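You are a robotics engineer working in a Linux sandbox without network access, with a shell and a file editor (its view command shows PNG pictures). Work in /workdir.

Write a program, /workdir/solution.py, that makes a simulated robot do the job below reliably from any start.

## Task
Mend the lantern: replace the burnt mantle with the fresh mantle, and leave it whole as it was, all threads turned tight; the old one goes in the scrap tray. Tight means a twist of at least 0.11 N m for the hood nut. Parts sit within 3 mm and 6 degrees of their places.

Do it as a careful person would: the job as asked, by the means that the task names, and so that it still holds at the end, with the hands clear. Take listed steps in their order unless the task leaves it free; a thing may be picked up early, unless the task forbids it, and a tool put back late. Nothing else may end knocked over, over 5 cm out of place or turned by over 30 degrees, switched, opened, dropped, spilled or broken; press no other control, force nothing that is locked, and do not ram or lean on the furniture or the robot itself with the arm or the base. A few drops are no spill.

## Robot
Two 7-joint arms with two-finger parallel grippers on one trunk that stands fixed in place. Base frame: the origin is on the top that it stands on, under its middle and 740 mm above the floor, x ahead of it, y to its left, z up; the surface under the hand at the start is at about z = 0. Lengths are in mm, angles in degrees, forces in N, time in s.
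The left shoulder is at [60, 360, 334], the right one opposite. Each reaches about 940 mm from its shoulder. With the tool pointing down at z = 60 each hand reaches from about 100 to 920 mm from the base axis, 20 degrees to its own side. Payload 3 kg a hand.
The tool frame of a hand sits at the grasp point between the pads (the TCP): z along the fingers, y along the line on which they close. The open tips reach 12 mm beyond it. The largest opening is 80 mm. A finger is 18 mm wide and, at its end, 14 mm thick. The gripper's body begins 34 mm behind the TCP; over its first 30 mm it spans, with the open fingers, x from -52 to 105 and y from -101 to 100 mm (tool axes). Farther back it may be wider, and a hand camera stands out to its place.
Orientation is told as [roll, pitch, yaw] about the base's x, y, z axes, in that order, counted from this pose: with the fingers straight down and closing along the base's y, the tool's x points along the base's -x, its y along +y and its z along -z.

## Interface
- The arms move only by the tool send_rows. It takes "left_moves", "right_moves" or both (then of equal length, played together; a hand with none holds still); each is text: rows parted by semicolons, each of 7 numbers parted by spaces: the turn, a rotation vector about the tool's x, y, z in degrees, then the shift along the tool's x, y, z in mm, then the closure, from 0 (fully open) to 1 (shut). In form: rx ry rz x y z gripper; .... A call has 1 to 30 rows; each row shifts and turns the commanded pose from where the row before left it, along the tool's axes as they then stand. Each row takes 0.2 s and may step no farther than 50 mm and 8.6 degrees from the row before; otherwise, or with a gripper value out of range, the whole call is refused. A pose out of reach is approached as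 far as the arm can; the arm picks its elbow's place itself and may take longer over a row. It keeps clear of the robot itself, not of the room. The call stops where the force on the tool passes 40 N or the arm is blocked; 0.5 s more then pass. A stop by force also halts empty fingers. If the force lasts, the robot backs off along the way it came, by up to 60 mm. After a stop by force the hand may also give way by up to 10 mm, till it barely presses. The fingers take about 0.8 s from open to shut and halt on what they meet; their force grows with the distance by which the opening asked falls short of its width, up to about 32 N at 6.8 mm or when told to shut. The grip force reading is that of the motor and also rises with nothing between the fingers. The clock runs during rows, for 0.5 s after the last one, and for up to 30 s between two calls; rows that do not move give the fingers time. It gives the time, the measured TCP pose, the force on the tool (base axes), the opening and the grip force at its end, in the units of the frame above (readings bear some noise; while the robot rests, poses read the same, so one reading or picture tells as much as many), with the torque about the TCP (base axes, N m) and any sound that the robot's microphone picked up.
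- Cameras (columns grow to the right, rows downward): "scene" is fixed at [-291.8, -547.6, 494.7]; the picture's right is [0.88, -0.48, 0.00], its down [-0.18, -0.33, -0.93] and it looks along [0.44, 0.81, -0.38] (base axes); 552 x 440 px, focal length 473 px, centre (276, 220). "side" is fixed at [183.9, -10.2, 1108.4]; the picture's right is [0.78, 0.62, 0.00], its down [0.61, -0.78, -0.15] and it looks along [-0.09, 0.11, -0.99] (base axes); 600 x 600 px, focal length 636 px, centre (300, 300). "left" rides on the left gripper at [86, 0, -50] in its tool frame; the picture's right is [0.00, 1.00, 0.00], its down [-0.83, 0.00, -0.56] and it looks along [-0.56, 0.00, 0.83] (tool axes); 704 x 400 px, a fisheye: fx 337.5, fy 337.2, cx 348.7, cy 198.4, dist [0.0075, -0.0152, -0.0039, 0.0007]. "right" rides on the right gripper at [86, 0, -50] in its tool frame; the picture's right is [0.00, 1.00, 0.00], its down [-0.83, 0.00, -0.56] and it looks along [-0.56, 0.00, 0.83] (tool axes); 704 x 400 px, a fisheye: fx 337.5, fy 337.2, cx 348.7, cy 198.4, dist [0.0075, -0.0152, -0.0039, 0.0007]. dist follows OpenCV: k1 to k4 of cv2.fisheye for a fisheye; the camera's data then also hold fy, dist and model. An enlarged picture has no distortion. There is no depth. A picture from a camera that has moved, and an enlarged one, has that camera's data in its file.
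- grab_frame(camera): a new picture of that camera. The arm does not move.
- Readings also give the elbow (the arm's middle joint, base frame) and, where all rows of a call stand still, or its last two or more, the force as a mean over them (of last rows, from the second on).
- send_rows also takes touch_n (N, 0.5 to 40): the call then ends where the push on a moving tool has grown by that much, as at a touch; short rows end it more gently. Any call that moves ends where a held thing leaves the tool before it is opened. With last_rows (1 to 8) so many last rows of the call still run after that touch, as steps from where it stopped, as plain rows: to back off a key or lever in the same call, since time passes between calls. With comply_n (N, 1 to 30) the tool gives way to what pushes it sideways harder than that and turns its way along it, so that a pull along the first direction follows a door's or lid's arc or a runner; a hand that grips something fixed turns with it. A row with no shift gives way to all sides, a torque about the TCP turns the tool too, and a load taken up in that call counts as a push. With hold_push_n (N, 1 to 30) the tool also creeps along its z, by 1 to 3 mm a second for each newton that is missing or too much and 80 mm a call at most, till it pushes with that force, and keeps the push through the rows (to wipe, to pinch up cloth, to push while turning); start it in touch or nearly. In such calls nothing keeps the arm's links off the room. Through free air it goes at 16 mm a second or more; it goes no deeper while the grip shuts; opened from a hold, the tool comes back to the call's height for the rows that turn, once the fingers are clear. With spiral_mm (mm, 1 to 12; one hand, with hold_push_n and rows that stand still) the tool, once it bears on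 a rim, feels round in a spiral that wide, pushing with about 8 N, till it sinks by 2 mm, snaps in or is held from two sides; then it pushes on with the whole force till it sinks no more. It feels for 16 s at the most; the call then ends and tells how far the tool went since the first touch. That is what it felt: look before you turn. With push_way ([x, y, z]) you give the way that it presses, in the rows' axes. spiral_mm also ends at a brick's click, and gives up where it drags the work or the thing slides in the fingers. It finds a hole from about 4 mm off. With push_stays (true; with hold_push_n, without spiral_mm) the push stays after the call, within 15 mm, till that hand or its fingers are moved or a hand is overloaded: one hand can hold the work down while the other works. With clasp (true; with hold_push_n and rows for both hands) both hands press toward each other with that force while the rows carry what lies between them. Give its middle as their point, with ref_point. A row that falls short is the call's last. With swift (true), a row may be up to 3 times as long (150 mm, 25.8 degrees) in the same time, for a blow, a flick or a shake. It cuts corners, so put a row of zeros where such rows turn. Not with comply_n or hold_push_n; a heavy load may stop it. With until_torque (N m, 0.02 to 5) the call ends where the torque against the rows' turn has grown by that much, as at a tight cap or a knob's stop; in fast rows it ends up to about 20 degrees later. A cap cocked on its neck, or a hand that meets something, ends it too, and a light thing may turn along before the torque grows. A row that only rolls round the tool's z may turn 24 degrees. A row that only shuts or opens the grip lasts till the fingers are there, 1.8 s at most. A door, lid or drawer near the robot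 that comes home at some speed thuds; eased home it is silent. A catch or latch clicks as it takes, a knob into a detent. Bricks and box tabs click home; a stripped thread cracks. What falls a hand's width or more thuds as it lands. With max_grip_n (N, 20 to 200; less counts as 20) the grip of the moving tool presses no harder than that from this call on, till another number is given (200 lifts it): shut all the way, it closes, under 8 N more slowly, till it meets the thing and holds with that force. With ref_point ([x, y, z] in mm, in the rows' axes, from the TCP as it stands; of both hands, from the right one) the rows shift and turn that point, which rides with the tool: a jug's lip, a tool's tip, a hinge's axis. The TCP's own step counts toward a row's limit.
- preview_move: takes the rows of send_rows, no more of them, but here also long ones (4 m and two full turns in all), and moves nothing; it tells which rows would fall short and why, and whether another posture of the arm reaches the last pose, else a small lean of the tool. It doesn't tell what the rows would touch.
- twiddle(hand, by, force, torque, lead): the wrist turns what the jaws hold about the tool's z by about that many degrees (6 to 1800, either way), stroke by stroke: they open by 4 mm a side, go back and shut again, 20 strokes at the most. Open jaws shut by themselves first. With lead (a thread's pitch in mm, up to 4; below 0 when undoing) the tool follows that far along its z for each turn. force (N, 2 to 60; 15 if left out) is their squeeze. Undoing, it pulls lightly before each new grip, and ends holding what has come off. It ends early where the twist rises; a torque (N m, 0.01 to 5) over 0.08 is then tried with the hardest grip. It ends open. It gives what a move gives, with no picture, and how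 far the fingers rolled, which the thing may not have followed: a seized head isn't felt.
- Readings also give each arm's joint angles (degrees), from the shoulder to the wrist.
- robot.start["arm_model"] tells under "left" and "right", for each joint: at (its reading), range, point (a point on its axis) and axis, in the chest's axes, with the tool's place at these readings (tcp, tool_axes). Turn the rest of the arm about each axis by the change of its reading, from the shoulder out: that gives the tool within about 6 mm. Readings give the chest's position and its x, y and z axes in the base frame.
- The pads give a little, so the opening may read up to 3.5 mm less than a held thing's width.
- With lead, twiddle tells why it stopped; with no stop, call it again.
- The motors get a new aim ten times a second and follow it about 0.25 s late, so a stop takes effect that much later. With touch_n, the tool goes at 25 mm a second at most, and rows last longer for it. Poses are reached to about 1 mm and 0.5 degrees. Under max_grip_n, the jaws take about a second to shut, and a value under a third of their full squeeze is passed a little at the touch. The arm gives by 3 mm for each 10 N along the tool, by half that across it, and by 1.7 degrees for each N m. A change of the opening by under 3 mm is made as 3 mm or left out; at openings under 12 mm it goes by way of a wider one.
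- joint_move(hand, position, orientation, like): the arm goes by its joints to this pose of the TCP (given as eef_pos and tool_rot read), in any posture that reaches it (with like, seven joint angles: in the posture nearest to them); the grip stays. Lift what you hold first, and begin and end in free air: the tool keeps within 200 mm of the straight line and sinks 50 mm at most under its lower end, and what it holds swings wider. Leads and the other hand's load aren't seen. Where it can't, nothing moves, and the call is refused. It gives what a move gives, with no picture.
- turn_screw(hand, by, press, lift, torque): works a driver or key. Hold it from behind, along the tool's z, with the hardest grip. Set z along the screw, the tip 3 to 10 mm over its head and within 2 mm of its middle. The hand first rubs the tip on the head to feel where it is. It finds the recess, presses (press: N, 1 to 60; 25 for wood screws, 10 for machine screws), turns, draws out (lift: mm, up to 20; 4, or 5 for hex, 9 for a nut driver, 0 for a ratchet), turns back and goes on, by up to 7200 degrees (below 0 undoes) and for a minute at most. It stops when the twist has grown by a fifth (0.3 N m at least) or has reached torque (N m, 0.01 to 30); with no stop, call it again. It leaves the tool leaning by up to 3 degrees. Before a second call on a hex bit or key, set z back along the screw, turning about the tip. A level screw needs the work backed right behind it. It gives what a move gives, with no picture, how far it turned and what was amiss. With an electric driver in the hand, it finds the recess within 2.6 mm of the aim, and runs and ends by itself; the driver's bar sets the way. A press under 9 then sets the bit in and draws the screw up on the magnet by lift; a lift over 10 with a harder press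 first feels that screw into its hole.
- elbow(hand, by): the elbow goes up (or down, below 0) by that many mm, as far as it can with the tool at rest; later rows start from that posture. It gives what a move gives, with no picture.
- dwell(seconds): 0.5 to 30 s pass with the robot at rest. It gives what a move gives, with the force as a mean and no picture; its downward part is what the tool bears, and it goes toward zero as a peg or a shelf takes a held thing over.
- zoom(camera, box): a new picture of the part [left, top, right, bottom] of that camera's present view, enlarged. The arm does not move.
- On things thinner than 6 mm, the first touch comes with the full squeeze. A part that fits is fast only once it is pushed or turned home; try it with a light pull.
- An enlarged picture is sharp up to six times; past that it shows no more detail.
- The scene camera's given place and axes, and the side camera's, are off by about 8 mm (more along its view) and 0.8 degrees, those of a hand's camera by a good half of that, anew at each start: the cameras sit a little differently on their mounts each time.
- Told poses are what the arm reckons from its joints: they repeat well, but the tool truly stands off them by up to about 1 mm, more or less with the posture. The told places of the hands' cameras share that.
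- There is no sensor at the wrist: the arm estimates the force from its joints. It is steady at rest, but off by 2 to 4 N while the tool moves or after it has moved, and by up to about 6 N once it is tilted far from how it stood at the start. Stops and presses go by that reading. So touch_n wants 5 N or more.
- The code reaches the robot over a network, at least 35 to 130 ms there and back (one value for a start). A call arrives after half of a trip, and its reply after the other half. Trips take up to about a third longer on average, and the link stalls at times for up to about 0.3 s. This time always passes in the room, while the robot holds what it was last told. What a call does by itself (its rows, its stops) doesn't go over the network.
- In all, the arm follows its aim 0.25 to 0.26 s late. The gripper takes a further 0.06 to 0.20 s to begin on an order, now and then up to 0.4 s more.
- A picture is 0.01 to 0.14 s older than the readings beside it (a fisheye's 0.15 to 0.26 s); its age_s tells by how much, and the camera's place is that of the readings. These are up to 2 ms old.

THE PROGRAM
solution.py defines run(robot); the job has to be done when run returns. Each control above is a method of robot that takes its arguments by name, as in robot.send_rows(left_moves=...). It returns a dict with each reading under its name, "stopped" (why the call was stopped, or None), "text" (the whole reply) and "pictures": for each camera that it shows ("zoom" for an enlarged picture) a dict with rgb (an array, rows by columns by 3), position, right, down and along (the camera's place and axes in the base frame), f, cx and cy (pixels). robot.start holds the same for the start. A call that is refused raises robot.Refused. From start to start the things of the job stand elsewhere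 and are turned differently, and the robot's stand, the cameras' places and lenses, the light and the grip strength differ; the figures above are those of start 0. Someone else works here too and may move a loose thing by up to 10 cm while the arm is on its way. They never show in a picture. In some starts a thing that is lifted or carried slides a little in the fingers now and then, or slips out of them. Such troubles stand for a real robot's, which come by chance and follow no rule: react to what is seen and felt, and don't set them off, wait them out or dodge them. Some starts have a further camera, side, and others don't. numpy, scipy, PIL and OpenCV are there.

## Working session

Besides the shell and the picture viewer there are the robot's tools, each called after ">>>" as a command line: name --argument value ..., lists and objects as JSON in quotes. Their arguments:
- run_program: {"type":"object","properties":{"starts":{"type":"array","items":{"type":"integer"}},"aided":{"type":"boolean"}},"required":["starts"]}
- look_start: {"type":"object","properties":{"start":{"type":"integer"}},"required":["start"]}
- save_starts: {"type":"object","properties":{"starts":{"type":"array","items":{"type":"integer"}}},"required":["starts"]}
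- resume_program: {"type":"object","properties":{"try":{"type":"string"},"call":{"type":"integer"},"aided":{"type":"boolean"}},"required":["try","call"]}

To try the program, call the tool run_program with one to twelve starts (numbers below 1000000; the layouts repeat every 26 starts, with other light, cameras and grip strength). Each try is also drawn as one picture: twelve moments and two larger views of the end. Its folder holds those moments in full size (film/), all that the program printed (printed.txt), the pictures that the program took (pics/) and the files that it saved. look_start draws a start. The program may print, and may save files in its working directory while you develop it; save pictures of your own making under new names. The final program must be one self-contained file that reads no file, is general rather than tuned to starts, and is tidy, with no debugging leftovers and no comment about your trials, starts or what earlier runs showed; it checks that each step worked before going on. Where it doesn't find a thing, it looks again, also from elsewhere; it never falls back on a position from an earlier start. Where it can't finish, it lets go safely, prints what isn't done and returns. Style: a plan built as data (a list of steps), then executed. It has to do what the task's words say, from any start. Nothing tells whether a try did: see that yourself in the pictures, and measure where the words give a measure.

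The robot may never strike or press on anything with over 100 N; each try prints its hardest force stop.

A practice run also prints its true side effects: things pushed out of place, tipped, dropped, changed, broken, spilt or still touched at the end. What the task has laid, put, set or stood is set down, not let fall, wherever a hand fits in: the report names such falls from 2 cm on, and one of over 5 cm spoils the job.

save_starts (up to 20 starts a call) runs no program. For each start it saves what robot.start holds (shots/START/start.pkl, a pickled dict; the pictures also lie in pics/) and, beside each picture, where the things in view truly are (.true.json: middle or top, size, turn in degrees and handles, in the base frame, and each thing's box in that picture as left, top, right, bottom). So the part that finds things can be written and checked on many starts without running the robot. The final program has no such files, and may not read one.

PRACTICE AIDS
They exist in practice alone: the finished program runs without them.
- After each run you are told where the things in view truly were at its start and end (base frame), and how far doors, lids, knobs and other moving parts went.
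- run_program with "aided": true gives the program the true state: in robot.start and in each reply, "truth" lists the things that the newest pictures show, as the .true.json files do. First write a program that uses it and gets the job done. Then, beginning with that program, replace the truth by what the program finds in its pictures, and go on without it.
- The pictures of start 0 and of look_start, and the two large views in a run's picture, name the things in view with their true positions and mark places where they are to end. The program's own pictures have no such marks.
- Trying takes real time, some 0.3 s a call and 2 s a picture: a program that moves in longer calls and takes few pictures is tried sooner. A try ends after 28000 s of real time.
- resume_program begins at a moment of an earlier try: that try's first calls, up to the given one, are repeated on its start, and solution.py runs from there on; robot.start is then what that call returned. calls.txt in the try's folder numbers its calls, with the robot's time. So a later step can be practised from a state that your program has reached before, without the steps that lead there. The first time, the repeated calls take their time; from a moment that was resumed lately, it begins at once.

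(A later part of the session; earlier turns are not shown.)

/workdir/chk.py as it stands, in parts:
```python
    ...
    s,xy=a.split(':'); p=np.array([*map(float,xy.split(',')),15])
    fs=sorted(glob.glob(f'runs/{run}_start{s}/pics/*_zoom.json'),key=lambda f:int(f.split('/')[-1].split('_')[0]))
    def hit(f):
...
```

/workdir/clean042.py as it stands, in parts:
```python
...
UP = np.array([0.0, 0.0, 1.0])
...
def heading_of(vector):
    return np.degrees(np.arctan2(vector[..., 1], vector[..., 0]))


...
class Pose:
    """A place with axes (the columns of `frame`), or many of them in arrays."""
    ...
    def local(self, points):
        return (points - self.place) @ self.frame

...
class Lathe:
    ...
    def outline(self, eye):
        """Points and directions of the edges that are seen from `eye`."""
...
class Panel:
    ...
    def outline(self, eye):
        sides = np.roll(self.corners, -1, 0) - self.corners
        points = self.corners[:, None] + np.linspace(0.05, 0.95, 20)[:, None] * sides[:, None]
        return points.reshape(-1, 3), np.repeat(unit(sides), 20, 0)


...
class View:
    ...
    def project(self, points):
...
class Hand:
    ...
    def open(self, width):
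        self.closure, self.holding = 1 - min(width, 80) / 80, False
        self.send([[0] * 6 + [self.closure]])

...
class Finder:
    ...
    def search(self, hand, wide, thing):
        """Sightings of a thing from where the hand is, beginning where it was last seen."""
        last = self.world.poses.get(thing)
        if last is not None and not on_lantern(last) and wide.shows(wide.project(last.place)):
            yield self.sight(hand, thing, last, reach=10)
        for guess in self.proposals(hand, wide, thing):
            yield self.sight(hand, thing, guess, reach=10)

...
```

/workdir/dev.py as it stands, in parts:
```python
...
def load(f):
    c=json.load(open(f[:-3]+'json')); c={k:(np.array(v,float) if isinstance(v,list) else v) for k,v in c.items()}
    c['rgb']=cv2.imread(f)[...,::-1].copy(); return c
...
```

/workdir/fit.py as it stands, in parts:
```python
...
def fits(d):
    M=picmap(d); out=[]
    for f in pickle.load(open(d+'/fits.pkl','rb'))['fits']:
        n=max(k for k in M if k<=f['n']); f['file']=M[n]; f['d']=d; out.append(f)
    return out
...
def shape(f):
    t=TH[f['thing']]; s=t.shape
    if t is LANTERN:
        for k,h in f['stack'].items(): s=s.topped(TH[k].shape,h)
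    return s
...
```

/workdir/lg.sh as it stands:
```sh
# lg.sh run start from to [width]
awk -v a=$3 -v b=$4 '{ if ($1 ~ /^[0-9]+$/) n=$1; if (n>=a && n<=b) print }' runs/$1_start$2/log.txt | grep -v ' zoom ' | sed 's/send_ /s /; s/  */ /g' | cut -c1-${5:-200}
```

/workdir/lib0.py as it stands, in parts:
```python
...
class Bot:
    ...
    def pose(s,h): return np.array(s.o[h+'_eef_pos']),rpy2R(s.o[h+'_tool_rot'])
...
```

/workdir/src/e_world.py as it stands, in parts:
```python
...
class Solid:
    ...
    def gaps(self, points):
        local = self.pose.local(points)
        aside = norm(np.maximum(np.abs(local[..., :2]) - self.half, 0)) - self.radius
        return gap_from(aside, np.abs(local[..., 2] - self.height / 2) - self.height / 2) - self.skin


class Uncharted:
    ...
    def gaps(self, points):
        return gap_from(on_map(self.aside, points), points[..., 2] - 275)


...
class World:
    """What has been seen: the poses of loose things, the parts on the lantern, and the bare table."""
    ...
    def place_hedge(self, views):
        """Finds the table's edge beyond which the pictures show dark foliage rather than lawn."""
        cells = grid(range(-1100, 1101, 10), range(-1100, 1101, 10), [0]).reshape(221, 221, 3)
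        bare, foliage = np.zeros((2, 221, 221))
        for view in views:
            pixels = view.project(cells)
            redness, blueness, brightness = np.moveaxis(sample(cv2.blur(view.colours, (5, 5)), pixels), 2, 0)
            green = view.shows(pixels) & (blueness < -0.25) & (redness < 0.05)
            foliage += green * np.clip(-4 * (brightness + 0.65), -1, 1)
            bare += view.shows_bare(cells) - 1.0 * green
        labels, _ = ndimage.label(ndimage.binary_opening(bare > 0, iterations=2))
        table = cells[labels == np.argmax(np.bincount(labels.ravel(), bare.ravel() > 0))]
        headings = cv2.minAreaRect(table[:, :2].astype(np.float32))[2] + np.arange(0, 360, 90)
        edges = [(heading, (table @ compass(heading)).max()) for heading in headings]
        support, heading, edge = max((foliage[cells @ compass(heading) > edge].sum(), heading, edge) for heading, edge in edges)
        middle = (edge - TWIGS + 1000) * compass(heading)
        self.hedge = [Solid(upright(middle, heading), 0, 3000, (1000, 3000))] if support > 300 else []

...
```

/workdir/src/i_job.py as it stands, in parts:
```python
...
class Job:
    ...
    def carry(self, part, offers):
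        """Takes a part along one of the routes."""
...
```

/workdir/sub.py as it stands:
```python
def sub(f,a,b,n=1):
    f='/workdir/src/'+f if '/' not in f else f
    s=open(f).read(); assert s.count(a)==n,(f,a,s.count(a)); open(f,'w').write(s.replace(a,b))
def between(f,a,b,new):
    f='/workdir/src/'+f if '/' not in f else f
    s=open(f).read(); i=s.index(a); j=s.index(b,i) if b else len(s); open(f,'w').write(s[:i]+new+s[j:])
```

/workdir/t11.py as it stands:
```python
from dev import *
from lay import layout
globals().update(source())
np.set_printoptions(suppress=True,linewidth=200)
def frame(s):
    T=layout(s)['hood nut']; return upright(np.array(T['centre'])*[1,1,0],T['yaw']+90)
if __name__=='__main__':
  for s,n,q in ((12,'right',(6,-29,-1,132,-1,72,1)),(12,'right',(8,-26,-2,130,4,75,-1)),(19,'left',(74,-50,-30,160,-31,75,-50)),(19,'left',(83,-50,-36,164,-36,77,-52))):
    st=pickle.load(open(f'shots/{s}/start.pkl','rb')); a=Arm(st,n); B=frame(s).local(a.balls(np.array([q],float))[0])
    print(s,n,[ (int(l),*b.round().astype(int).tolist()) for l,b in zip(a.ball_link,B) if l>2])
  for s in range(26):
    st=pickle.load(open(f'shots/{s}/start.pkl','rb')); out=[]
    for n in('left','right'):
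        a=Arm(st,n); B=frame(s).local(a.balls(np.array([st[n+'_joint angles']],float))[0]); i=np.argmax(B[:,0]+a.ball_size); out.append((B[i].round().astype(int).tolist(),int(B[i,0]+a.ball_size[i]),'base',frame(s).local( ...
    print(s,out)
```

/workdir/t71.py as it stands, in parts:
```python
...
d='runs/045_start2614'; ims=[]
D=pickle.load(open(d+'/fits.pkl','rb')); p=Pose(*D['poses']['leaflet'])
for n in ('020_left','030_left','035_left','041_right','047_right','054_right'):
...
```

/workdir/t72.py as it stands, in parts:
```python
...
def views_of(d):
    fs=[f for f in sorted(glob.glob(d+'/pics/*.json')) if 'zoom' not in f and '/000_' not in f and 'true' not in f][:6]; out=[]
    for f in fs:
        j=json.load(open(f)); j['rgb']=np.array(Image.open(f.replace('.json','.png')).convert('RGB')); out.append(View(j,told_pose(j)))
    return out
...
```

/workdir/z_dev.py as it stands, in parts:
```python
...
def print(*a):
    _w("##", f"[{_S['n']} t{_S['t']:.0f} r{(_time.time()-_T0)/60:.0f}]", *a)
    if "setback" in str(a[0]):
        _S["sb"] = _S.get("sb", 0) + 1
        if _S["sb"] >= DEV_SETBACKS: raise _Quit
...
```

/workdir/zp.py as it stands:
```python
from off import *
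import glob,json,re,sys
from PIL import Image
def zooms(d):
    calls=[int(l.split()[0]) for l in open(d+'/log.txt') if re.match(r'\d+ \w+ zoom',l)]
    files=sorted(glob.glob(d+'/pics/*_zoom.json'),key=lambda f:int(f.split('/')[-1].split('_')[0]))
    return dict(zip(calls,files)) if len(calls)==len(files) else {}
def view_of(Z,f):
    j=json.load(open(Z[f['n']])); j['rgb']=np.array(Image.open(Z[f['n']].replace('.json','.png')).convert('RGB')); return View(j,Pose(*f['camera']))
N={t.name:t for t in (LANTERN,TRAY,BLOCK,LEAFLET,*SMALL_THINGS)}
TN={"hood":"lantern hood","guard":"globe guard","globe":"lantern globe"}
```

View /workdir/v/g1.png

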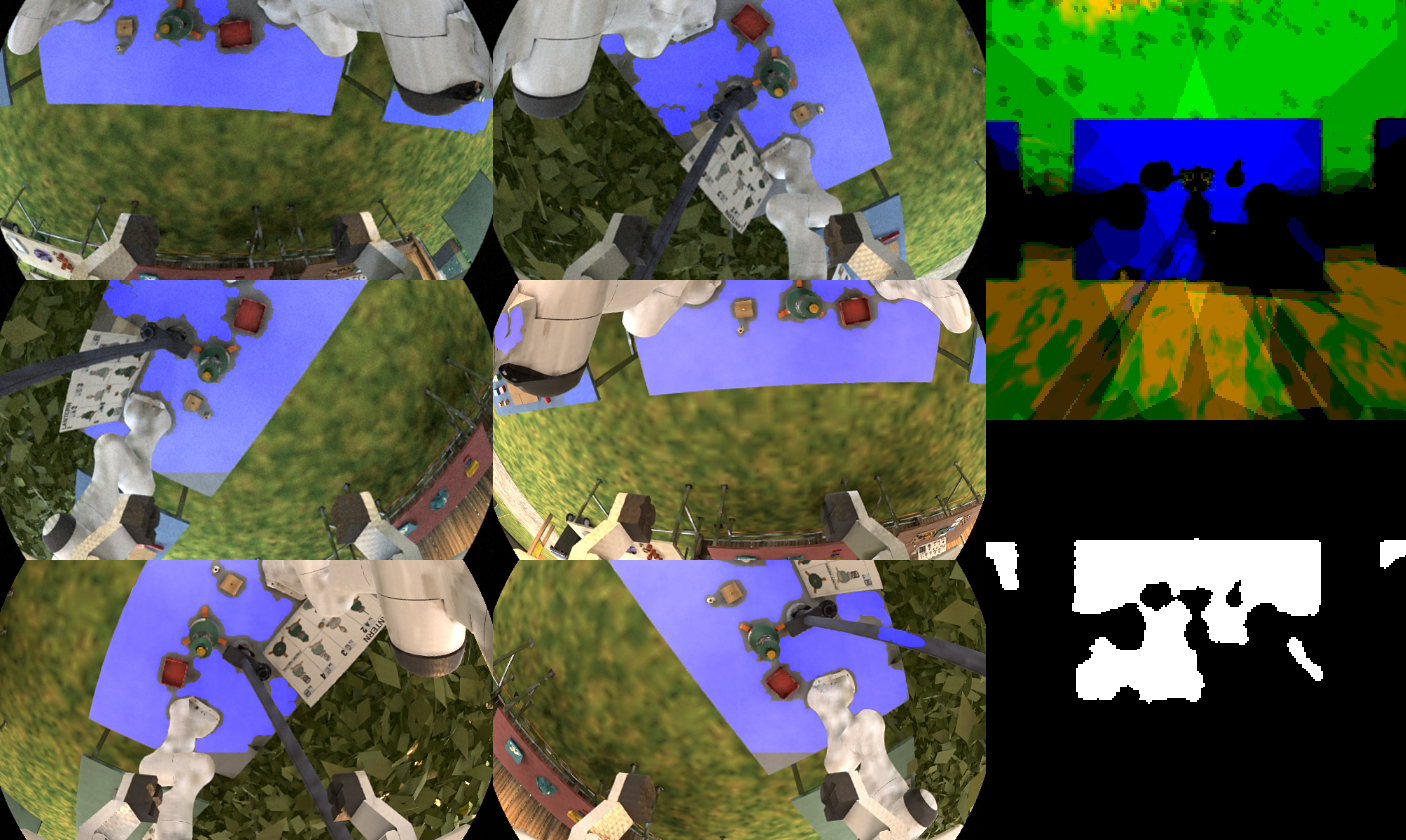

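```bash
cd /workdir; cat > e.py <<'EOF'
from sub import *
sub('e_world.py','''        labels, _ = ndimage.label(ndimage.binary_opening(bare > 0, iterations=2))
        table = cells[labels == np.argmax(np.bincount(labels.ravel(), bare.ravel() > 0))]
''','''        patches = ndimage.binary_opening(bare > 0, iterations=2)
        groups, _ = ndimage.label(ndimage.binary_dilation(patches, iterations=6))
        table = cells[patches & (groups == np.argmax(np.bincount(groups[patches])))]
''')
EOF
python3 e.py; cat t11.py | head -4; cat t10.py | head -8; cat > t73.py <<'EOF'
from t72 import *
out=[]
for d in sorted(glob.glob('runs/0[34][0-9]_start*')):
    if int(d[5:8])<33 or d[5:8] in('043','044'): continue
    V=views_of(d)
    if len(V)<6 or min(v.camera.place[2] for v in V)<700: continue
    w=World([]); w.place_hedge(V); F=frame(int(d.split('start')[1])%26)
    g=w.hedge[0].gaps(F.place+300*UP) if w.hedge else -1; a=(heading_of(w.hedge[0].pose.frame[:,0])-heading_of(F.frame[:,0])+180)%360-180 if w.hedge else 0
    out.append(g)
    if abs(g-362)>14 or abs(a)>2: print(d,round(g),round(a),flush=True)
print(len(out),np.percentile(out,[0,10,50,90,100]))
EOF
OMP_NUM_THREADS=1 python3 t73.py
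```

```text
from dev import *
from lay import layout
globals().update(source())
np.set_printoptions(suppress=True,linewidth=200)
from dev import *
from lay import layout
globals().update(source())
C={}
for d in sorted(glob.glob('runs/018*')):
    s=int(d.split('start')[1]); T=layout(s)
    for i,f in enumerate(pics(d)):
        p=load(f); v=View(p,told_pose(p))
runs/038_start13 380 0
84 [350. 360. 360. 370. 380.]
```

```bash
cd /workdir; f(){ ./lg.sh 045 $1 $2 $3 190; }; echo == 2617; f 2617 300 316; echo == 2619; f 2619 104 120
```

```text
== 2617
 fit 300 lantern foot (191.3,55.8,-0.3) ax (0.00,0.00,1.00) yaw0 moved (0.5,1.0,-0.3) score 0.35 
301 right s t427 r1 (190.8,55.1,274.6) h210 t0 F (0.0,-1.0,-0.4) M (0.14,0.09,-0.12) w49.1 q (35,-19,37,144,14,52,32) 
302 right s t430 r14 {'touch_n': 8} (192.6,56.4,208.7) h210 t0 F (-0.3,-0.5,-0.9) M (-0.04,-0.04,0.05) w49.1 q (33,-10,40,148,10,40,35) 
303 right s t432 r1 {'max_grip_n': 20} (193.2,55.6,208.5) h210 t0 F (1.1,-2.6,-1.2) M (-0.08,-0.05,0.06) w33.4 q (33,-10,40,148,10,40,35) 
304 right s t434 r5 (190.5,57.2,263.4) h210 t0 F (-0.4,-0.3,-0.7) M (-0.02,-0.11,-0.20) w33.4 q (35,-17,37,144,14,50,32) 
305 right s t435 r3 (256.7,56.5,261.4) h210 t0 F (-0.6,-2.2,-0.5) M (0.15,0.02,-0.01) w33.4 q (30,-11,34,140,9,50,28) 
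306 right s t437 r9 (380.0,59.6,92.7) h210 t0 F (0.2,-0.9,0.6) M (-0.06,-0.13,-0.08) w33.4 q (27,23,24,131,-18,29,35) 
 fit 307 hood foot (377.9,59.4,70.8) ax (-0.02,-0.00,1.00) yaw0 moved (-2.0,-0.1,0.6) score 0.34 ERR (-2.3,0.4,-0.2) tilt1
308 right s t438 r1 (382.3,60.5,93.4) h209 t1 F (0.7,-0.8,0.3) M (-0.07,-0.01,-0.13) w33.4 q (27,23,24,130,-17,31,35) 
309 right s t439 r1 (383.0,59.9,66.7) h210 t2 F (1.4,-1.1,-0.3) M (0.06,0.16,-0.06) w33.4 q (28,27,23,130,-19,28,35) 
310 right s t444 r20 {'touch_n': 6} (383.5,61.4,21.6) h210 t2 F (-0.7,-0.8,1.2) M (-0.03,-0.07,-0.05) w33.4 q (31,34,18,127,-23,23,38) stopped in row 20 (right hand): the force on the tool c
311 right s t445 r1 (383.2,62.2,21.6) h210 t2 F (0.4,0.3,0.6) M (-0.07,0.02,0.01) w44.5 q (31,34,19,127,-22,24,38) stopped in row 1 (right hand): the force on the tool passed its limit at 40
## [311 t445 r13] setback: the right arm stopped: stopped in row 1 (right hand): the force on the tool passed its limit at 40 N (the readings are from after the stop); the commanded pose is 
312 right s t449 r18 {'touch_n': 7} (384.7,60.8,66.2) h210 t2 F (0.9,-1.9,1.4) M (0.11,0.10,-0.27) w49.8 q (28,27,22,129,-19,28,35) 
313 left joint t450 r1 (-65.3,564.6,804.9) h302 t6 F (-1.6,0.3,1.4) M (0.02,-0.11,-0.01) w80.0 q (-115,-12,-4,47,-1,150,2) 
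314 right joint t452 r1 (382.8,61.9,269.8) h260 t20 F (-0.3,-2.7,0.7) M (0.19,-0.01,-0.34) w49.8 q (37,12,19,111,-12,77,-18) 
 route right of 12 cost 0.12 src (383,62,270) goal (383,62,270) open 80 h260 t20 lift 0.0
315 right grab_frame 
 fit 316 hood foot (383.1,60.6,-0.4) ax (0.00,0.00,1.00) yaw0 moved (-0.1,0.4,-0.4) score 0.55 ERR (-0.9,-0.4,-0.4) tilt0
 fit 316 hood foot (382.5,56.5,21.6) ax (0.00,-0.00,-1.00) yaw0 moved (-0.7,0.3,-0.4) score 0.28 ERR (-1.5,-4.5,-0.4) tilt0
## [316 t452 r13] take off the guard
== 2619
104 right preview_move every row is in reach
 route right of 1 cost 2.90 src (192,41,12) goal (270,16,13) open 40 h236 t0 lift 70.0
 fit 105 fresh mantle foot (174.1,51.8,10.8) ax (-0.57,-0.82,0.00) yaw56 moved (0.5,0.9,-1.3) score 0.53 ERR (-0.7,1.2,-1.2) tilt90
106 right s t186 r1 (181.0,22.2,80.6) h236 t0 F (1.1,0.4,0.6) M (0.21,0.16,-0.12) w79.9 q (3,21,60,152,-48,25,51) 
107 right s t190 r14 {'touch_n': 8} (180.8,22.7,14.4) h236 t0 F (0.0,0.7,0.1) M (0.04,0.08,0.03) w79.9 q (20,32,39,146,-69,21,67) 
108 right s t192 r1 {'max_grip_n': 20} (180.8,22.8,14.5) h236 t0 F (0.6,0.4,0.6) M (0.05,0.16,0.02) w23.8 q (20,32,39,146,-69,21,67) 
109 right s t194 r6 (180.3,21.9,84.2) h236 t0 F (0.7,0.3,0.3) M (0.20,0.09,-0.02) w23.8 q (3,20,61,153,-46,24,49) 
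110 right s t195 r4 (259.0,-2.3,87.1) h240 t0 F (0.0,-0.2,0.7) M (0.18,0.02,-0.06) w23.8 q (-9,21,61,151,-46,26,34) 
 fit 111 fresh mantle foot (271.3,18.2,85.4) ax (-0.50,-0.86,-0.02) yaw-142 moved (1.7,2.4,2.4) score 0.37 ERR (2.7,2.8,-2.9) tilt91
112 right s t196 r1 (256.9,-3.5,87.1) h240 t1 F (0.6,0.6,0.9) M (0.10,0.12,-0.17) w23.8 q (-10,22,62,151,-45,27,32) 
113 right s t197 r1 (257.5,-4.3,59.8) h240 t1 F (1.3,0.4,0.6) M (0.17,0.21,-0.05) w23.8 q (-1,25,52,149,-53,25,39) 
114 right s t202 r20 {'touch_n': 6} (257.2,-5.8,12.7) h240 t1 F (0.6,1.2,0.7) M (0.01,0.12,0.00) w23.8 q (8,33,40,145,-66,23,49) stopped in row 20 (right hand): the force on the tool passed 
115 right s t204 r5 (257.5,-4.4,59.4) h240 t1 F (1.2,0.9,0.5) M (0.11,0.16,-0.18) w23.8 q (-1,25,52,149,-53,25,39) 
## [115 t204 r6] setback: the right arm stopped: stopped in row 20 (right hand): the force on the tool passed its limit at 40 N (the readings are from after the stop); the commanded pose is 
116 right s t207 r5 (257.4,-4.2,129.6) h240 t1 F (1.2,-0.2,0.0) M (0.23,0.19,-0.16) w23.8 q (-30,16,85,153,-33,31,25) 
117 right s t210 r10 (380.1,54.7,84.0) h270 t1 F (0.3,-0.4,0.3) M (0.18,0.06,-0.11) w23.8 q (-5,38,54,128,-51,41,-3) 
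118 right s t216 r30 {'touch_n': 6} (380.0,54.3,13.0) h270 t1 F (0.4,0.7,0.9) M (0.06,0.11,-0.13) w23.8 q (3,46,45,124,-60,36,2) 
119 right s t218 r6 {'touch_n': 7} (380.1,54.0,12.6) h270 t1 F (1.3,0.2,0.8) M (0.11,0.19,-0.13) w23.8 q (3,46,44,124,-60,36,2) stopped in row 2 (right hand): the force on the tool changed b
120 right s t219 r1 (380.2,53.9,12.7) h270 t1 F (2.2,0.4,0.8) M (0.12,0.24,-0.12) w36.0 q (3,46,44,124,-60,36,2) 
```

```bash
cd /workdir; python3 - <<'EOF'
import pickle,glob,re,numpy as np
st=pickle.load(open('shots/0/start.pkl','rb')); print(st['arm_model']['right']['range'])
low=[]
for f in sorted(glob.glob('runs/0[34]*_start*/log.txt')):
    if int(f[5:8])<33: continue
    for l in open(f):
        m=re.search(r' q \(([^)]*)\)',l)
        if not m or l.startswith('##'): continue
        q=np.array(m.group(1).split(','),float)
        if 'passed its limit' in l or 'blocked' in l: print(f[5:-8],re.sub(r' F \(.*?\) M \(.*?\)','',l)[:150].strip(), re.findall(r'at \d+ N',l))
        if q[5]<30: low.append((q[5],'passed its limit' in l,f[5:-8]))
low=np.array([x[:2] for x in low]); 
for a in range(0,30,3): k=(low[:,0]>=a)&(low[:,0]<a+3); print(a,k.sum(),low[k,1].sum())
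EOF
```

```text
[[-164.0, 164.0], [-99.0, 99.0], [-164.0, 164.0], [6.0, 174.0], [-164.0, 164.0], [-33.0, 179.0], [-209.0, 119.0]]
038_start4 312 right send_ t487 r11  (329.3,117.5,195.3) h250 t1 w23.8 q (4,20,57,126,-25,45,8) stopped in row 6 (right hand): the arm was blocked (upper arm on []
038_start4 316 right send_ t498 r15  (340.8,130.9,216.2) h250 t0 w23.8 q (5,20,57,121,-23,50,6) stopped in row 5 (right hand): the arm was blocked (upper arm on []
038_start4 320 right send_ t503 r13  (360.3,156.2,253.9) h250 t0 w23.8 q (7,23,57,113,-23,57,5) stopped in row 2 (right hand): the arm was blocked (upper arm on []
038_start4 323 right send_ t507 r5  (362.0,157.2,255.9) h250 t0 w23.8 q (11,21,53,112,-20,56,3) stopped in row 2 (right hand): the arm was blocked (upper arm on []
038_start4 326 right send_ t511 r5  (377.8,179.6,257.2) h250 t0 w23.8 q (20,24,44,106,-19,58,2) stopped in row 4 (right hand): the arm was blocked (upper arm on []
040_start1104 2 right send_ t11 r30 {'touch_n': 7} (633.1,-359.9,391.7) h180 t0 w80.1 q (-1,2,1,107,0,71,0) stopped in row 26 (right hand): the arm was blocked; the []
041_start45 445 left send_ t723 r1  (388.5,294.4,23.8) h299 t2 w72.0 q (34,32,-30,136,-141,-22,-90) stopped in row 1 (left hand): the force on the tool passed its ['at 65 N']
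045_start2612 2 right send_ t8 r30 {'touch_n': 7} (640.6,-359.0,390.6) h180 t0 w80.0 q (25,4,-26,105,2,71,-1) stopped in row 23 (right hand): the arm was blocked; t []
045_start2617 311 right send_ t445 r1  (383.2,62.2,21.6) h210 t2 w44.5 q (31,34,19,127,-22,24,38) stopped in row 1 (right hand): the force on the tool passed its li ['at 40 N']
045_start2619 114 right send_ t202 r20 {'touch_n': 6} (257.2,-5.8,12.7) h240 t1 w23.8 q (8,33,40,145,-66,23,49) stopped in row 20 (right hand): the force on the too ['at 40 N']
0 25 0.0
3 48 0.0
6 42 0.0
9 74 0.0
12 123 0.0
15 156 0.0
18 192 0.0
21 247 1.0
24 169 1.0
27 163 0.0
```

```bash
cd /workdir; cat > solution.py <<'EOF'
import numpy as np
def run(robot):
    def rows(t,**k):
        r=robot.send_rows(right_moves=t,**k)
        print(t[:30],k,r["right_eef_pos"],r["right_force"],r["right_grip_width"],r["right_finger_force"],r["stopped"]); return r
    r=rows(";".join(["0 0 0 0 0 2.46 1"]*20),touch_n=6); print(r["text"][:900])
    r=rows("0 0 0 0 0 0 0.38"); print(r["text"][:900])
    for i in range(3):
        rows("0 0 0 0 0 0 1",max_grip_n=20); rows("0 0 0 0 0 -10 1;0 0 0 0 0 -10 1")
        rows(";".join(["0 0 0 0 0 2.46 1"]*10),touch_n=6); rows("0 0 0 0 0 0 0.38")
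EOF
./lg.sh 045 2617 310 311 420
```

```text
310 right s t444 r20 {'touch_n': 6} (383.5,61.4,21.6) h210 t2 F (-0.7,-0.8,1.2) M (-0.03,-0.07,-0.05) w33.4 q (31,34,18,127,-23,23,38) stopped in row 20 (right hand): the force on the tool changed by as much as was asked; the commanded pose now lies on the row's line, as far along as the tool got
311 right s t445 r1 (383.2,62.2,21.6) h210 t2 F (0.4,0.3,0.6) M (-0.07,0.02,0.01) w44.5 q (31,34,19,127,-22,24,38) stopped in row 1 (right hand): the force on the tool passed its limit at 40 N (the readings are from after the stop); the commanded pose is now the measured one
## [311 t445 r13] setback: the right arm stopped: stopped in row 1 (right hand): the force on the tool passed its limit at 40 N (the readings are from after the stop); the commanded pose is now the measured one
```

>>> resume_program --try "045_start2617" --call 309 --aided true

```text
start 2617: the program ran to its end; ended at 463 s after 14 calls; force stops 0; side effects: none; picture: runs/046_start2617/film.png
truly, at the start (base frame, mm): fresh mantle middle [209.0, 302.0, 19.0], turned -16.0 degrees; lantern globe middle [190.0, 50.0, 157.0], turned -90.0 degrees; globe guard middle [190.0, 50.0, 158.0], turned -90.0 degrees; lantern hood middle [190.0, 50.0, 198.0], turned -90.0 degrees; hood nut middle [190.0, 50.0, 216.0], turned -90.0 degrees; burnt mantle middle [190.0, 50.0, 159.0], turned -90.0 degrees; scrap tray inside top [211.0, -204.0, 4.0], turned -65.0 degrees; leaflet middle [540.0, 210.0, 133.0], turned -81.0 degrees
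truly, at the end (base frame, mm): fresh mantle middle [209.0, 302.0, 19.0], turned -16.0 degrees; lantern globe middle [193.0, 56.0, 157.0], turned -87.0 degrees; globe guard middle [193.0, 56.0, 158.0], turned -87.0 degrees; lantern hood middle [381.0, 61.0, 11.0], turned -87.0 degrees; hood nut middle [351.0, -30.0, 7.0], turned 28.0 degrees; burnt mantle middle [193.0, 56.0, 159.0], turned -87.0 degrees; scrap tray inside top [211.0, -204.0, 4.0], turned -65.0 degrees; lantern base middle [212.0, 56.0, 113.0], turned -87.0 degrees; leaflet middle [540.0, 210.0, 133.0], turned -81.0 degrees; mantle block middle [180.0, 250.0, 13.0], turned -90.0 degrees; scrap tray middle [211.0, -204.0, 15.0], turned -65.0 degrees
n the tool changed by as much as was asked; the commanded pose now lies on the row's line, as far along as the tool got
0 0 0 0 0 0 0.38 {} [382.0, 59.7, 21.3] [-1.0, -0.3, 0.0] 49.4 0.0 None
time: 444.6
left_eef_pos: [-65.3, 564.7, 804.9]
left_tool_rot: [0.0, 6.1, 121.6]
left_force: [-1.6, 0.6, 2.0]
left_mean force: [-1.57, 0.5, 2.06]
left_moment: [0.0, -0.15, 0.0]
left_grip_width: 80.0
left_finger_force: 0.1
left_joint angles: [-115.0, -11.7, -4.1, 47.4, -1.1, 150.4, 1.7]
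left_elbow: [48.1, 373.0, 659.9]
right_eef_pos: [382.0, 59.7, 21.3]
right_tool_rot: [0.9, 1.4, 30.1]
right_force: [-1.0, -0.3, 0.0]
right_mean force: [-0.93, -0.4, 0.22]
right_moment: [-0.02, -0.08, -0.03]
right_grip_width: 49.4
right_finger_force: 0.0
right_joint angles: [31.0, 33.2, 18.4, 127.7, -22.7, 23.1, 37.8]
right_elbow: [251.1, -215.0, 555.0]
right joints allow a turn about the tool's z of: [140.0, -270.0]
chest position: [-0.1, 0.1, 334.0]
chest axes: [[1.0, 0.0, 0.0], [0.0, 1.0, 0.0], [0.0, 0.0, 1.0]]
0 0 0 0 0 0 1 {'max_grip_n': 20} [382.0, 59.7, 21.4] [-1.1, -0.4, 0.2] 33.4 21.7 None
0 0 0 0 0 -10 1;0 0 0 0 0 -10  {} [381.8, 59.5, 41.7] [0.9, 0.3, -0.3] 33.4 21.4 None
0 0 0 0 0 2.46 1;0 0 0 0 0 2.4 {'touch_n': 6} [381.9, 59.9, 21.5] [-0.5, -1.3, 1.9] 33.4 22.1 stopped in row 10 (right hand): the force on the tool changed by as much as was asked; the commanded pose now lies on the row's line, as far along as the tool got
0 0 0 0 0 0 0.38 {} [381.9, 59.9, 21.4] [-0.6, -1.9, 1.6] 49.4 0.0 None
0 0 0 0 0 0 1 {'max_grip_n': 20} [381.9, 59.9, 21.5] [-0.4, -2.2, 2.2] 33.4 21.7 None
0 0 0 0 0 -10 1;0 0 0 0 0 -10  {} [382.6, 59.7, 41.4] [1.1, -1.6, -2.3] 33.4 21.8 None
0 0 0 0 0 2.46 1;0 0 0 0 0 2.4 {'touch_n': 6} [382.4, 60.2, 21.6] [-0.5, -2.2, -0.1] 33.4 21.9 stopped in row 10 (right hand): the force on the tool changed by as much as was asked; the commanded pose now lies on the row's line, as far along as the tool got
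0 0 0 0 0 0 0.38 {} [381.3, 60.5, 21.5] [0.3, -2.0, 0.2] 49.4 0.1 None
0 0 0 0 0 0 1 {'max_grip_n': 20} [381.4, 60.6, 21.6] [0.4, -2.4, 0.6] 33.4 22.3 None
0 0 0 0 0 -10 1;0 0 0 0 0 -10  {} [382.3, 59.8, 41.9] [1.2, 0.8, -0.8] 33.4 22.1 None
0 0 0 0 0 2.46 1;0 0 0 0 0 2.4 {'touch_n': 6} [381.3, 60.5, 21.6] [-0.2, -0.2, 2.5] 33.4 22.1 stopped in row 10 (right hand): the force on the tool changed by as much as was asked; the commanded pose now lies on the row's line, as far along as the tool got
0 0 0 0 0 0 0.38 {} [381.3, 60.5, 21.5] [-0.2, -0.2, 0.6] 49.4 0.1 None
```

```bash
cd /workdir; f(){ ./lg.sh 045 $1 $2 $3 175; }; echo == 2605; f 2605 352 366;  echo == 2612; f 2612 420 436; echo == 2617; f 2617 377 392; echo == 2621; f 2621 385 402
```

```text
== 2605
352 right joint t546 r1 (-7.8,-589.9,804.3) h74 t6 F (-2.7,1.0,-2.3) M (0.09,-0.25,-0.01) w80.0 q (-100,-12,-4,48,-2,150,1) 
353 left joint t548 r1 (309.0,-101.5,214.5) h95 t17 F (1.7,-0.7,1.0) M (0.20,0.34,-0.10) w63.4 q (23,16,44,119,-23,66,-4) 
354 left joint t550 r1 (196.5,-126.6,215.2) h150 t40 F (1.4,-1.0,1.1) M (0.25,0.16,-0.12) w63.4 q (28,26,42,110,8,82,38) 
355 left s t551 r1 (196.7,-126.6,215.1) h150 t40 F (1.4,-1.0,1.1) M (0.25,0.14,-0.11) w40.3 q (28,26,42,110,8,82,38) 
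356 left preview_move every row is in reach
 route left of 12 cost 3.09 src (158,-105,140) goal (176,151,7) open 40 h150 t40 lift 70.0
 fit 357 lantern foot (157.8,-104.1,1.3) ax (0.00,0.00,1.00) yaw0 moved (-0.3,0.5,1.3) score 0.46 
358 left s t553 r1 (196.7,-126.6,215.1) h150 t40 F (1.5,-0.9,-0.1) M (0.24,0.15,-0.17) w40.3 q (28,26,42,110,8,82,38) 
359 left s t556 r14 {'touch_n': 8} (159.3,-105.0,164.3) h150 t40 F (1.9,0.5,2.1) M (0.09,0.02,0.02) w40.3 q (28,25,43,120,10,72,37) 
360 left s t558 r1 {'max_grip_n': 20} (159.2,-105.1,164.4) h150 t40 F (2.7,1.8,1.0) M (-0.09,0.19,0.11) w24.5 q (29,25,42,120,9,72,38) 
361 left s t560 r9 (161.2,-105.5,265.1) h150 t40 F (1.8,0.0,1.2) M (0.01,0.13,-0.17) w24.4 q (25,15,46,115,15,85,37) 
362 left s t561 r3 (165.0,-40.8,265.2) h150 t40 F (1.8,-0.3,-0.1) M (0.07,0.11,-0.10) w24.4 q (20,3,45,127,21,86,28) 
363 left s t564 r11 (178.2,150.4,102.7) h150 t40 F (2.6,-1.4,2.0) M (0.16,0.05,-0.08) w24.4 q (14,0,38,160,16,59,9) 
 fit 364 scrap tray foot (169.3,167.3,4.5) ax (0.00,0.00,1.00) yaw64 moved (0.4,0.7,1.2) score 0.25 ERR (5.3,11.3,4.5) tilt0
## [364 t564 r16] setback: the scrap tray is not where it was expected
365 left s t569 r5 (178.3,150.3,173.1) h150 t40 F (3.5,0.4,3.4) M (-0.06,0.13,-0.10) w24.4 q (16,-15,36,158,21,75,5) 
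366 left s t572 r15 (349.4,267.0,95.1) h90 t40 F (2.1,1.1,0.4) M (-0.07,0.21,0.22) w24.4 q (4,5,27,157,-45,54,-19) 
== 2612
420 right joint t675 r1 (313.2,160.0,348.1) h211 t25 F (-1.0,1.8,-0.6) M (-0.21,0.10,0.25) w63.0 q (51,15,8,96,17,87,22) 
421 right joint t676 r1 (256.2,225.2,151.2) h175 t39 F (0.4,1.7,-1.5) M (-0.24,0.25,0.25) w63.0 q (35,32,31,110,31,49,40) 
422 right joint t678 r1 (190.2,217.7,66.4) h134 t48 F (1.2,3.5,-2.0) M (-0.22,0.43,0.50) w63.0 q (20,50,54,124,46,12,58) 
423 right s t680 r1 (190.4,217.9,66.5) h134 t48 F (1.3,3.5,-2.0) M (-0.22,0.44,0.50) w40.0 q (20,50,54,124,46,12,58) 
424 right preview_move every row is in reach
 route right of 12 cost 5.41 src (155,254,-1) goal (142,-0,140) open 40 h134 t48 lift 70.0
 fit 425 fresh mantle foot (153.2,254.1,-2.0) ax (0.00,0.00,1.00) yaw4 moved (0.6,-0.2,-1.4) score 0.68 ERR (0.2,0.1,-2.0) tilt0
426 right s t681 r1 (189.1,216.5,65.2) h134 t48 F (1.4,3.4,-2.1) M (-0.23,0.56,0.56) w40.0 q (19,50,54,124,46,12,57) 
427 right s t684 r14 {'touch_n': 8} (158.3,248.7,26.7) h134 t48 F (1.6,3.3,0.9) M (-0.32,0.40,0.46) w40.0 q (27,58,52,118,46,7,56) stopped in row 14 (right hand): the force on
## [427 t684 r17] setback: the fingers met something on their way to the fresh mantle
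428 right s t689 r19 {'touch_n': 7} (182.0,223.7,56.6) h134 t48 F (2.5,2.0,-1.1) M (-0.14,0.48,0.51) w40.0 q (21,52,53,123,46,11,57) 
429 right joint t708 r1 (250.0,154.7,273.2) h134 t48 F (2.1,3.0,-2.5) M (-0.15,0.59,0.43) w40.0 q (-12,8,72,132,58,48,64) 
430 right joint t711 r1 (215.6,208.7,202.0) h210 t42 F (1.6,1.3,-1.5) M (-0.13,0.42,0.32) w40.0 q (24,19,48,129,56,27,-13) 
431 right joint t713 r1 (166.1,224.9,86.2) h294 t28 F (3.3,3.2,-1.3) M (-0.35,0.48,0.29) w40.0 q (58,30,25,126,52,5,-88) 
432 right s t714 r1 (166.1,224.8,86.3) h294 t28 F (3.3,3.2,-1.4) M (-0.35,0.48,0.28) w40.0 q (58,30,25,126,52,5,-88) 
433 right preview_move every row is in reach
 route right of 12 cost 3.09 src (153,254,-2) goal (290,30,0) open 40 h294 t28 lift 150.0
 fit 434 fresh mantle foot (153.3,255.3,-1.1) ax (0.00,0.00,1.00) yaw4 moved (0.1,-0.8,0.9) score 0.66 ERR (0.3,1.3,-1.1) tilt0
435 right s t716 r1 (167.0,225.4,86.1) h294 t28 F (2.7,3.7,-1.3) M (-0.28,0.37,0.27) w40.0 q (58,30,24,126,52,6,-88) 
436 right s t719 r13 {'touch_n': 8} (154.1,254.4,29.4) h294 t28 F (1.8,2.0,-0.2) M (-0.13,0.26,0.33) w40.0 q (60,42,25,118,50,0,-89) 
== 2617
377 right joint t562 r1 (241.0,266.0,65.8) h135 t48 F (-2.0,0.4,-1.1) M (0.07,-0.06,-0.08) w39.5 q (41,44,29,109,60,30,53) 
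378 right s t563 r1 (241.1,265.9,65.8) h135 t48 F (-1.6,0.8,-0.9) M (0.03,-0.05,-0.05) w30.6 q (41,44,29,109,60,30,53) 
379 right preview_move every row is in reach
 route right of 12 cost 3.93 src (205,302,-1) goal (191,56,140) open 31 h135 t48 lift 70.0
 fit 380 fresh mantle foot (207.1,302.8,-2.5) ax (0.00,0.00,1.00) yaw-5 moved (0.6,0.6,-1.3) score 0.65 ERR (-1.9,0.8,-2.5) tilt0
381 right s t564 r1 (243.0,267.1,65.0) h135 t48 F (-1.3,0.3,-1.0) M (0.00,-0.05,-0.06) w30.6 q (41,44,29,108,59,31,54) 
382 right s t568 r13 {'touch_n': 8} (211.5,299.1,26.1) h135 t48 F (-0.2,1.9,0.4) M (0.00,0.04,0.07) w30.4 q (46,52,29,102,59,27,54) stopped in row 13 (right hand): the force o
## [382 t568 r17] setback: the fingers met something on their way to the fresh mantle
383 right s t572 r19 {'touch_n': 7} (235.0,274.3,55.8) h135 t48 F (0.8,-0.2,-1.2) M (0.02,0.16,-0.06) w30.6 q (42,46,29,107,59,30,54) 
384 left joint t577 r1 (-65.3,564.6,804.9) h302 t6 F (-0.8,0.5,2.0) M (0.02,-0.08,-0.04) w80.0 q (-115,-12,-4,47,-1,150,2) 
385 right joint t579 r1 (309.2,197.9,282.7) h135 t48 F (-1.4,1.6,-1.5) M (0.05,0.02,-0.05) w30.6 q (30,14,28,117,54,54,67) 
386 right joint t580 r1 (235.9,260.9,64.6) h125 t48 F (0.3,-0.2,-0.2) M (0.10,0.12,0.13) w30.6 q (44,42,28,112,77,24,47) 
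387 right s t581 r1 (236.1,260.8,64.7) h125 t48 F (0.2,-0.5,-0.2) M (0.12,0.12,0.11) w30.6 q (44,42,28,112,76,24,47) 
388 right preview_move every row is in reach
 route right of 12 cost 4.42 src (207,303,-2) goal (191,56,140) open 31 h125 t48 lift 70.0
 fit 389 fresh mantle foot (207.2,303.2,-2.8) ax (0.00,0.00,1.00) yaw-5 moved (0.2,0.4,-0.3) score 0.68 ERR (-1.8,1.2,-2.8) tilt0
390 right s t583 r1 (237.0,261.2,63.8) h125 t48 F (-0.3,-1.0,-1.3) M (0.14,0.06,0.06) w30.6 q (44,42,28,111,76,24,47) 
391 right s t586 r13 {'touch_n': 8} (209.1,300.6,21.0) h125 t48 F (-1.2,0.0,-2.4) M (0.19,-0.08,-0.01) w30.6 q (49,51,28,102,76,20,46) 
392 right s t587 r1 {'max_grip_n': 20} (209.0,300.6,20.9) h125 t48 F (-0.9,-0.7,-1.5) M (0.20,-0.10,-0.03) w23.9 q (49,51,28,102,76,20,47) 
== 2621
385 right s t569 r1 (190.0,146.9,263.5) h199 t41 F (-1.5,-1.0,1.7) M (0.21,-0.21,-0.05) w24.5 q (40,18,28,108,22,84,41) 
386 right s t572 r30 {'touch_n': 6} (189.7,147.7,247.2) h199 t41 F (-1.4,-1.3,1.8) M (0.14,-0.21,-0.21) w24.5 q (40,20,28,109,21,82,41) stopped in row 9 (right hand): the forc
387 right s t573 r30 {'touch_n': 6} (189.8,147.7,247.2) h199 t41 F (-1.3,-1.4,1.5) M (0.15,-0.24,-0.23) w24.5 q (40,20,28,109,21,82,41) stopped in row 2 (right hand): the forc
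388 right s t585 r2 {'hold_push_n': 5} (192.0,150.0,194.2) h199 t40 F (-0.3,-2.1,1.2) M (0.09,-0.26,-0.15) w24.5 q (41,24,27,110,20,76,39) 
389 right s t589 r14 {'touch_n': 6} (191.8,150.1,161.7) h199 t40 F (0.0,-0.3,3.0) M (0.12,-0.17,-0.04) w24.5 q (42,28,27,111,19,72,38) 
390 right s t590 r1 (191.8,150.1,161.6) h199 t40 F (-0.5,-0.3,2.5) M (0.11,-0.16,-0.04) w40.2 q (42,28,27,111,19,72,38) 
391 right s t592 r6 (230.1,161.5,213.5) h200 t41 F (-1.4,-1.7,0.9) M (0.06,-0.16,-0.16) w40.2 q (40,28,26,102,17,83,40) 
 fit 392 fresh mantle foot (189.1,149.3,139.8) ax (0.02,0.01,1.00) yaw-0 moved (-0.6,-0.3,-0.2) score 0.32 ERR (-0.5,0.4,-0.2) tilt0
 fit 393 fresh mantle foot (188.7,149.9,137.8) ax (0.07,0.00,1.00) yaw-0 moved (-0.9,0.3,-2.2) score 0.39 ERR (0.1,0.9,-2.2) tilt0
## [393 t592 r15] setback: the fresh mantle is not seen in its place
394 right s t597 r18 {'touch_n': 7} (258.0,172.8,247.6) h200 t41 F (-0.9,-1.5,1.9) M (0.07,-0.32,-0.17) w40.2 q (40,29,25,94,16,89,41) 
395 left joint t598 r1 (-65.0,564.6,804.6) h301 t6 F (-1.9,0.0,0.8) M (0.09,-0.02,0.03) w80.1 q (-115,-12,-4,48,-1,150,1) 
396 right joint t600 r1 (208.8,147.7,303.4) h180 t15 F (-2.1,0.5,1.0) M (-0.05,-0.09,-0.13) w40.2 q (62,1,7,121,15,64,62) 
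 route right of 12 cost 0.12 src (209,148,303) goal (209,148,303) open 80 h180 t15 lift 0.0
 fit 397 lantern foot (190.4,150.4,1.8) ax (0.00,0.00,1.00) yaw0 moved (-0.3,0.8,1.8) score 0.40 
 fit 399 fresh mantle foot (190.7,149.8,136.3) ax (0.01,0.00,1.00) yaw-0 moved (0.3,-0.6,-3.7) score 0.50 ERR (0.9,0.8,-3.7) tilt0
400 left joint t605 r1 (-65.0,564.6,804.6) h301 t6 F (-2.0,-0.7,0.8) M (0.19,-0.05,0.03) w80.1 q (-115,-12,-4,48,-1,150,1) 
401 right joint t606 r1 (242.1,158.7,202.6) h190 t49 F (-1.2,-1.6,2.3) M (-0.02,-0.35,-0.17) w40.2 q (50,29,11,102,30,86,38) 
402 right s t607 r1 (242.3,158.6,202.9) h190 t49 F (-1.4,-1.5,2.7) M (-0.03,-0.39,-0.15) w40.2 q (50,28,11,102,30,86,38) 
```

```bash
cd /workdir; cat src/*.py > solution.py; grep -c "groups\[patches\]" src/e_world.py; grep -c feel_twist src/i_job.py; cat > t74.py <<'EOF'
from zp import *
import cv2
ims=[]
for a in sys.argv[1:]:
    run,s,n=a.split(':'); d=f'runs/{run}_start{s}'
    D=pickle.load(open(d+'/fits.pkl','rb')); Z=zooms(d)
    f=[f for f in D['fits'] if f['n']==int(n)][0]; t=N[f['thing']]
    v=view_of(Z,f); im=np.clip(v.rgb*1.5,0,255).astype(np.uint8).copy()
    for key,c in (('start',(0,255,255)),('pose',(255,0,255))):
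        p=Pose(*f[key])
        for q in v.project(p.carry(t.shape.outline(p.local(v.camera.place))[0])): cv2.circle(im,tuple(q.astype(int)),1,c,-1)
    k=500/max(im.shape[:2]); im=cv2.resize(im,None,fx=k,fy=k,interpolation=cv2.INTER_AREA)
    o=np.zeros((500,500,3),np.uint8); o[:im.shape[0],:im.shape[1]]=im[:500,:500]; cv2.putText(o,f"{s} {n} {f['score']:.2f}",(5,20),0,.6,(255,255,0),2); ims.append(o)
while len(ims)%3: ims.append(np.zeros((500,500,3),np.uint8))
Image.fromarray(np.vstack([np.hstack(ims[i:i+3]) for i in range(0,len(ims),3)])).save('v/g1.png')
EOF
python3 t74.py 045:2605:364 045:2621:392 045:2621:393; grep -h "fit.*scrap tray" runs/045_start2605/log.txt | cut -c1-150; echo; grep -E "^## \[|fit [0-9]+ lantern" runs/045_start2615/log.txt | sed -E 's/ ax .*score/ /; s/ +/ /g' | cut -c1-70 | tail -48
```

```text
1
2
   fit 10 scrap tray foot (159.9,150.8,1.2) ax (0.00,0.00,1.00) yaw64 moved (0.8,0.3,1.3) score 0.64 
   fit 76 scrap tray foot (164.2,153.2,2.8) ax (0.00,0.00,1.00) yaw64 moved (0.3,0.4,1.5) score 0.48 
   fit 77 scrap tray foot (164.5,153.4,1.6) ax (0.00,0.00,1.00) yaw64 moved (1.0,0.2,1.8) score 0.47 
   fit 78 scrap tray foot (164.5,153.4,1.5) ax (0.00,0.00,1.00) yaw64 moved (1.0,0.3,1.7) score 0.46 
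   fit 79 scrap tray foot (150.8,157.2,0.3) ax (0.00,0.00,1.00) yaw154 moved (0.2,-0.5,0.6) score 0.30 
   fit 92 scrap tray foot (164.9,156.6,3.3) ax (0.00,0.00,1.00) yaw64 moved (0.7,-0.6,0.6) score 0.57 
   fit 364 scrap tray foot (169.3,167.3,4.5) ax (0.00,0.00,1.00) yaw64 moved (0.4,0.7,1.2) score 0.25 ERR (5.3,11.3,4.5) tilt0
   fit 374 scrap tray foot (164.9,155.5,-0.3) ax (0.00,0.00,1.00) yaw64 moved (-0.1,-1.1,-3.6) score 0.64 ERR (0.9,-0.5,-0.3) tilt0
   fit 409 scrap tray foot (166.3,153.8,-0.4) ax (0.00,0.00,1.00) yaw64 moved (-0.6,0.3,-0.2) score 0.44 ERR (2.3,-2.2,-0.4) tilt0

 fit 33 lantern foot (188.0,-51.6,-6.1) 0.37 
 fit 35 lantern foot (193.1,-50.3,-6.2) 0.36 
 fit 37 lantern foot (188.9,-49.3,-7.0) 0.39 
 fit 39 lantern foot (190.2,-50.8,-7.0) 0.44 
## [39 t86 r2] calibrate the right camera
 fit 49 lantern foot (192.2,-43.8,-1.1) 0.40 
 fit 51 lantern foot (195.5,-48.9,-0.6) 0.42 
 fit 53 lantern foot (195.4,-49.2,2.2) 0.37 
 fit 55 lantern foot (186.2,-44.2,2.8) 0.36 
 fit 57 lantern foot (187.4,-43.8,-1.4) 0.42 
 fit 59 lantern foot (192.1,-43.6,0.9) 0.38 
## [59 t120 r3] find the other things
## [93 t146 r5] clear the way for the fresh mantle
## [93 t146 r5] unscrew the nut
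 fit 100 lantern foot (189.5,-48.9,0.3) 0.36 
 fit 152 lantern foot (189.6,-49.2,0.5) 0.27 
 fit 204 lantern foot (189.2,-49.0,1.1) 0.26 
 fit 256 lantern foot (189.3,-49.1,1.1) 0.27 
 fit 266 lantern foot (189.6,-48.7,1.2) 0.26 
## [267 t389 r11] take off the nut
 fit 272 lantern foot (188.6,-48.3,-0.4) 0.32 
## [285 t424 r12] take off the hood
 fit 290 lantern foot (188.4,-47.9,0.3) 0.34 
## [303 t457 r13] take off the guard
 fit 309 lantern foot (187.9,-48.3,-0.3) 0.31 
## [322 t494 r14] take off the globe
 fit 326 lantern foot (188.6,-47.9,-0.1) 0.33 
## [339 t527 r15] put the burnt mantle in the scrap tray
 fit 344 lantern foot (188.5,-48.5,1.0) 0.50 
## [359 t560 r16] put on the fresh mantle
 fit 371 lantern foot (188.6,-48.7,0.8) 0.49 
## [384 t614 r17] put on the globe
 fit 396 lantern foot (187.9,-52.0,1.0) 0.43 
## [405 t653 r18] put on the guard
 fit 416 lantern foot (187.5,-52.2,-0.0) 0.35 
## [428 t706 r19] put on the hood
 fit 441 lantern foot (187.7,-52.3,-0.4) 0.29 
## [449 t745 r20] put on the nut
 fit 461 lantern foot (187.9,-53.3,0.2) 0.35 
## [469 t782 r21] tighten the nut
 fit 477 lantern foot (187.8,-52.0,0.2) 0.28 
 fit 529 lantern foot (185.6,-52.7,0.3) 0.27 
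 fit 581 lantern foot (185.4,-52.0,1.1) 0.28 
 fit 702 lantern foot (168.9,-55.4,0.3) 0.30 
## [703 t1063 r30] its twist rose by 0.12 N m
## [703 t1063 r30] put the lantern back where it stood
## [703 t1063 r30] withdraw the hands
## [709 t1076 r30] the lantern is mended
```

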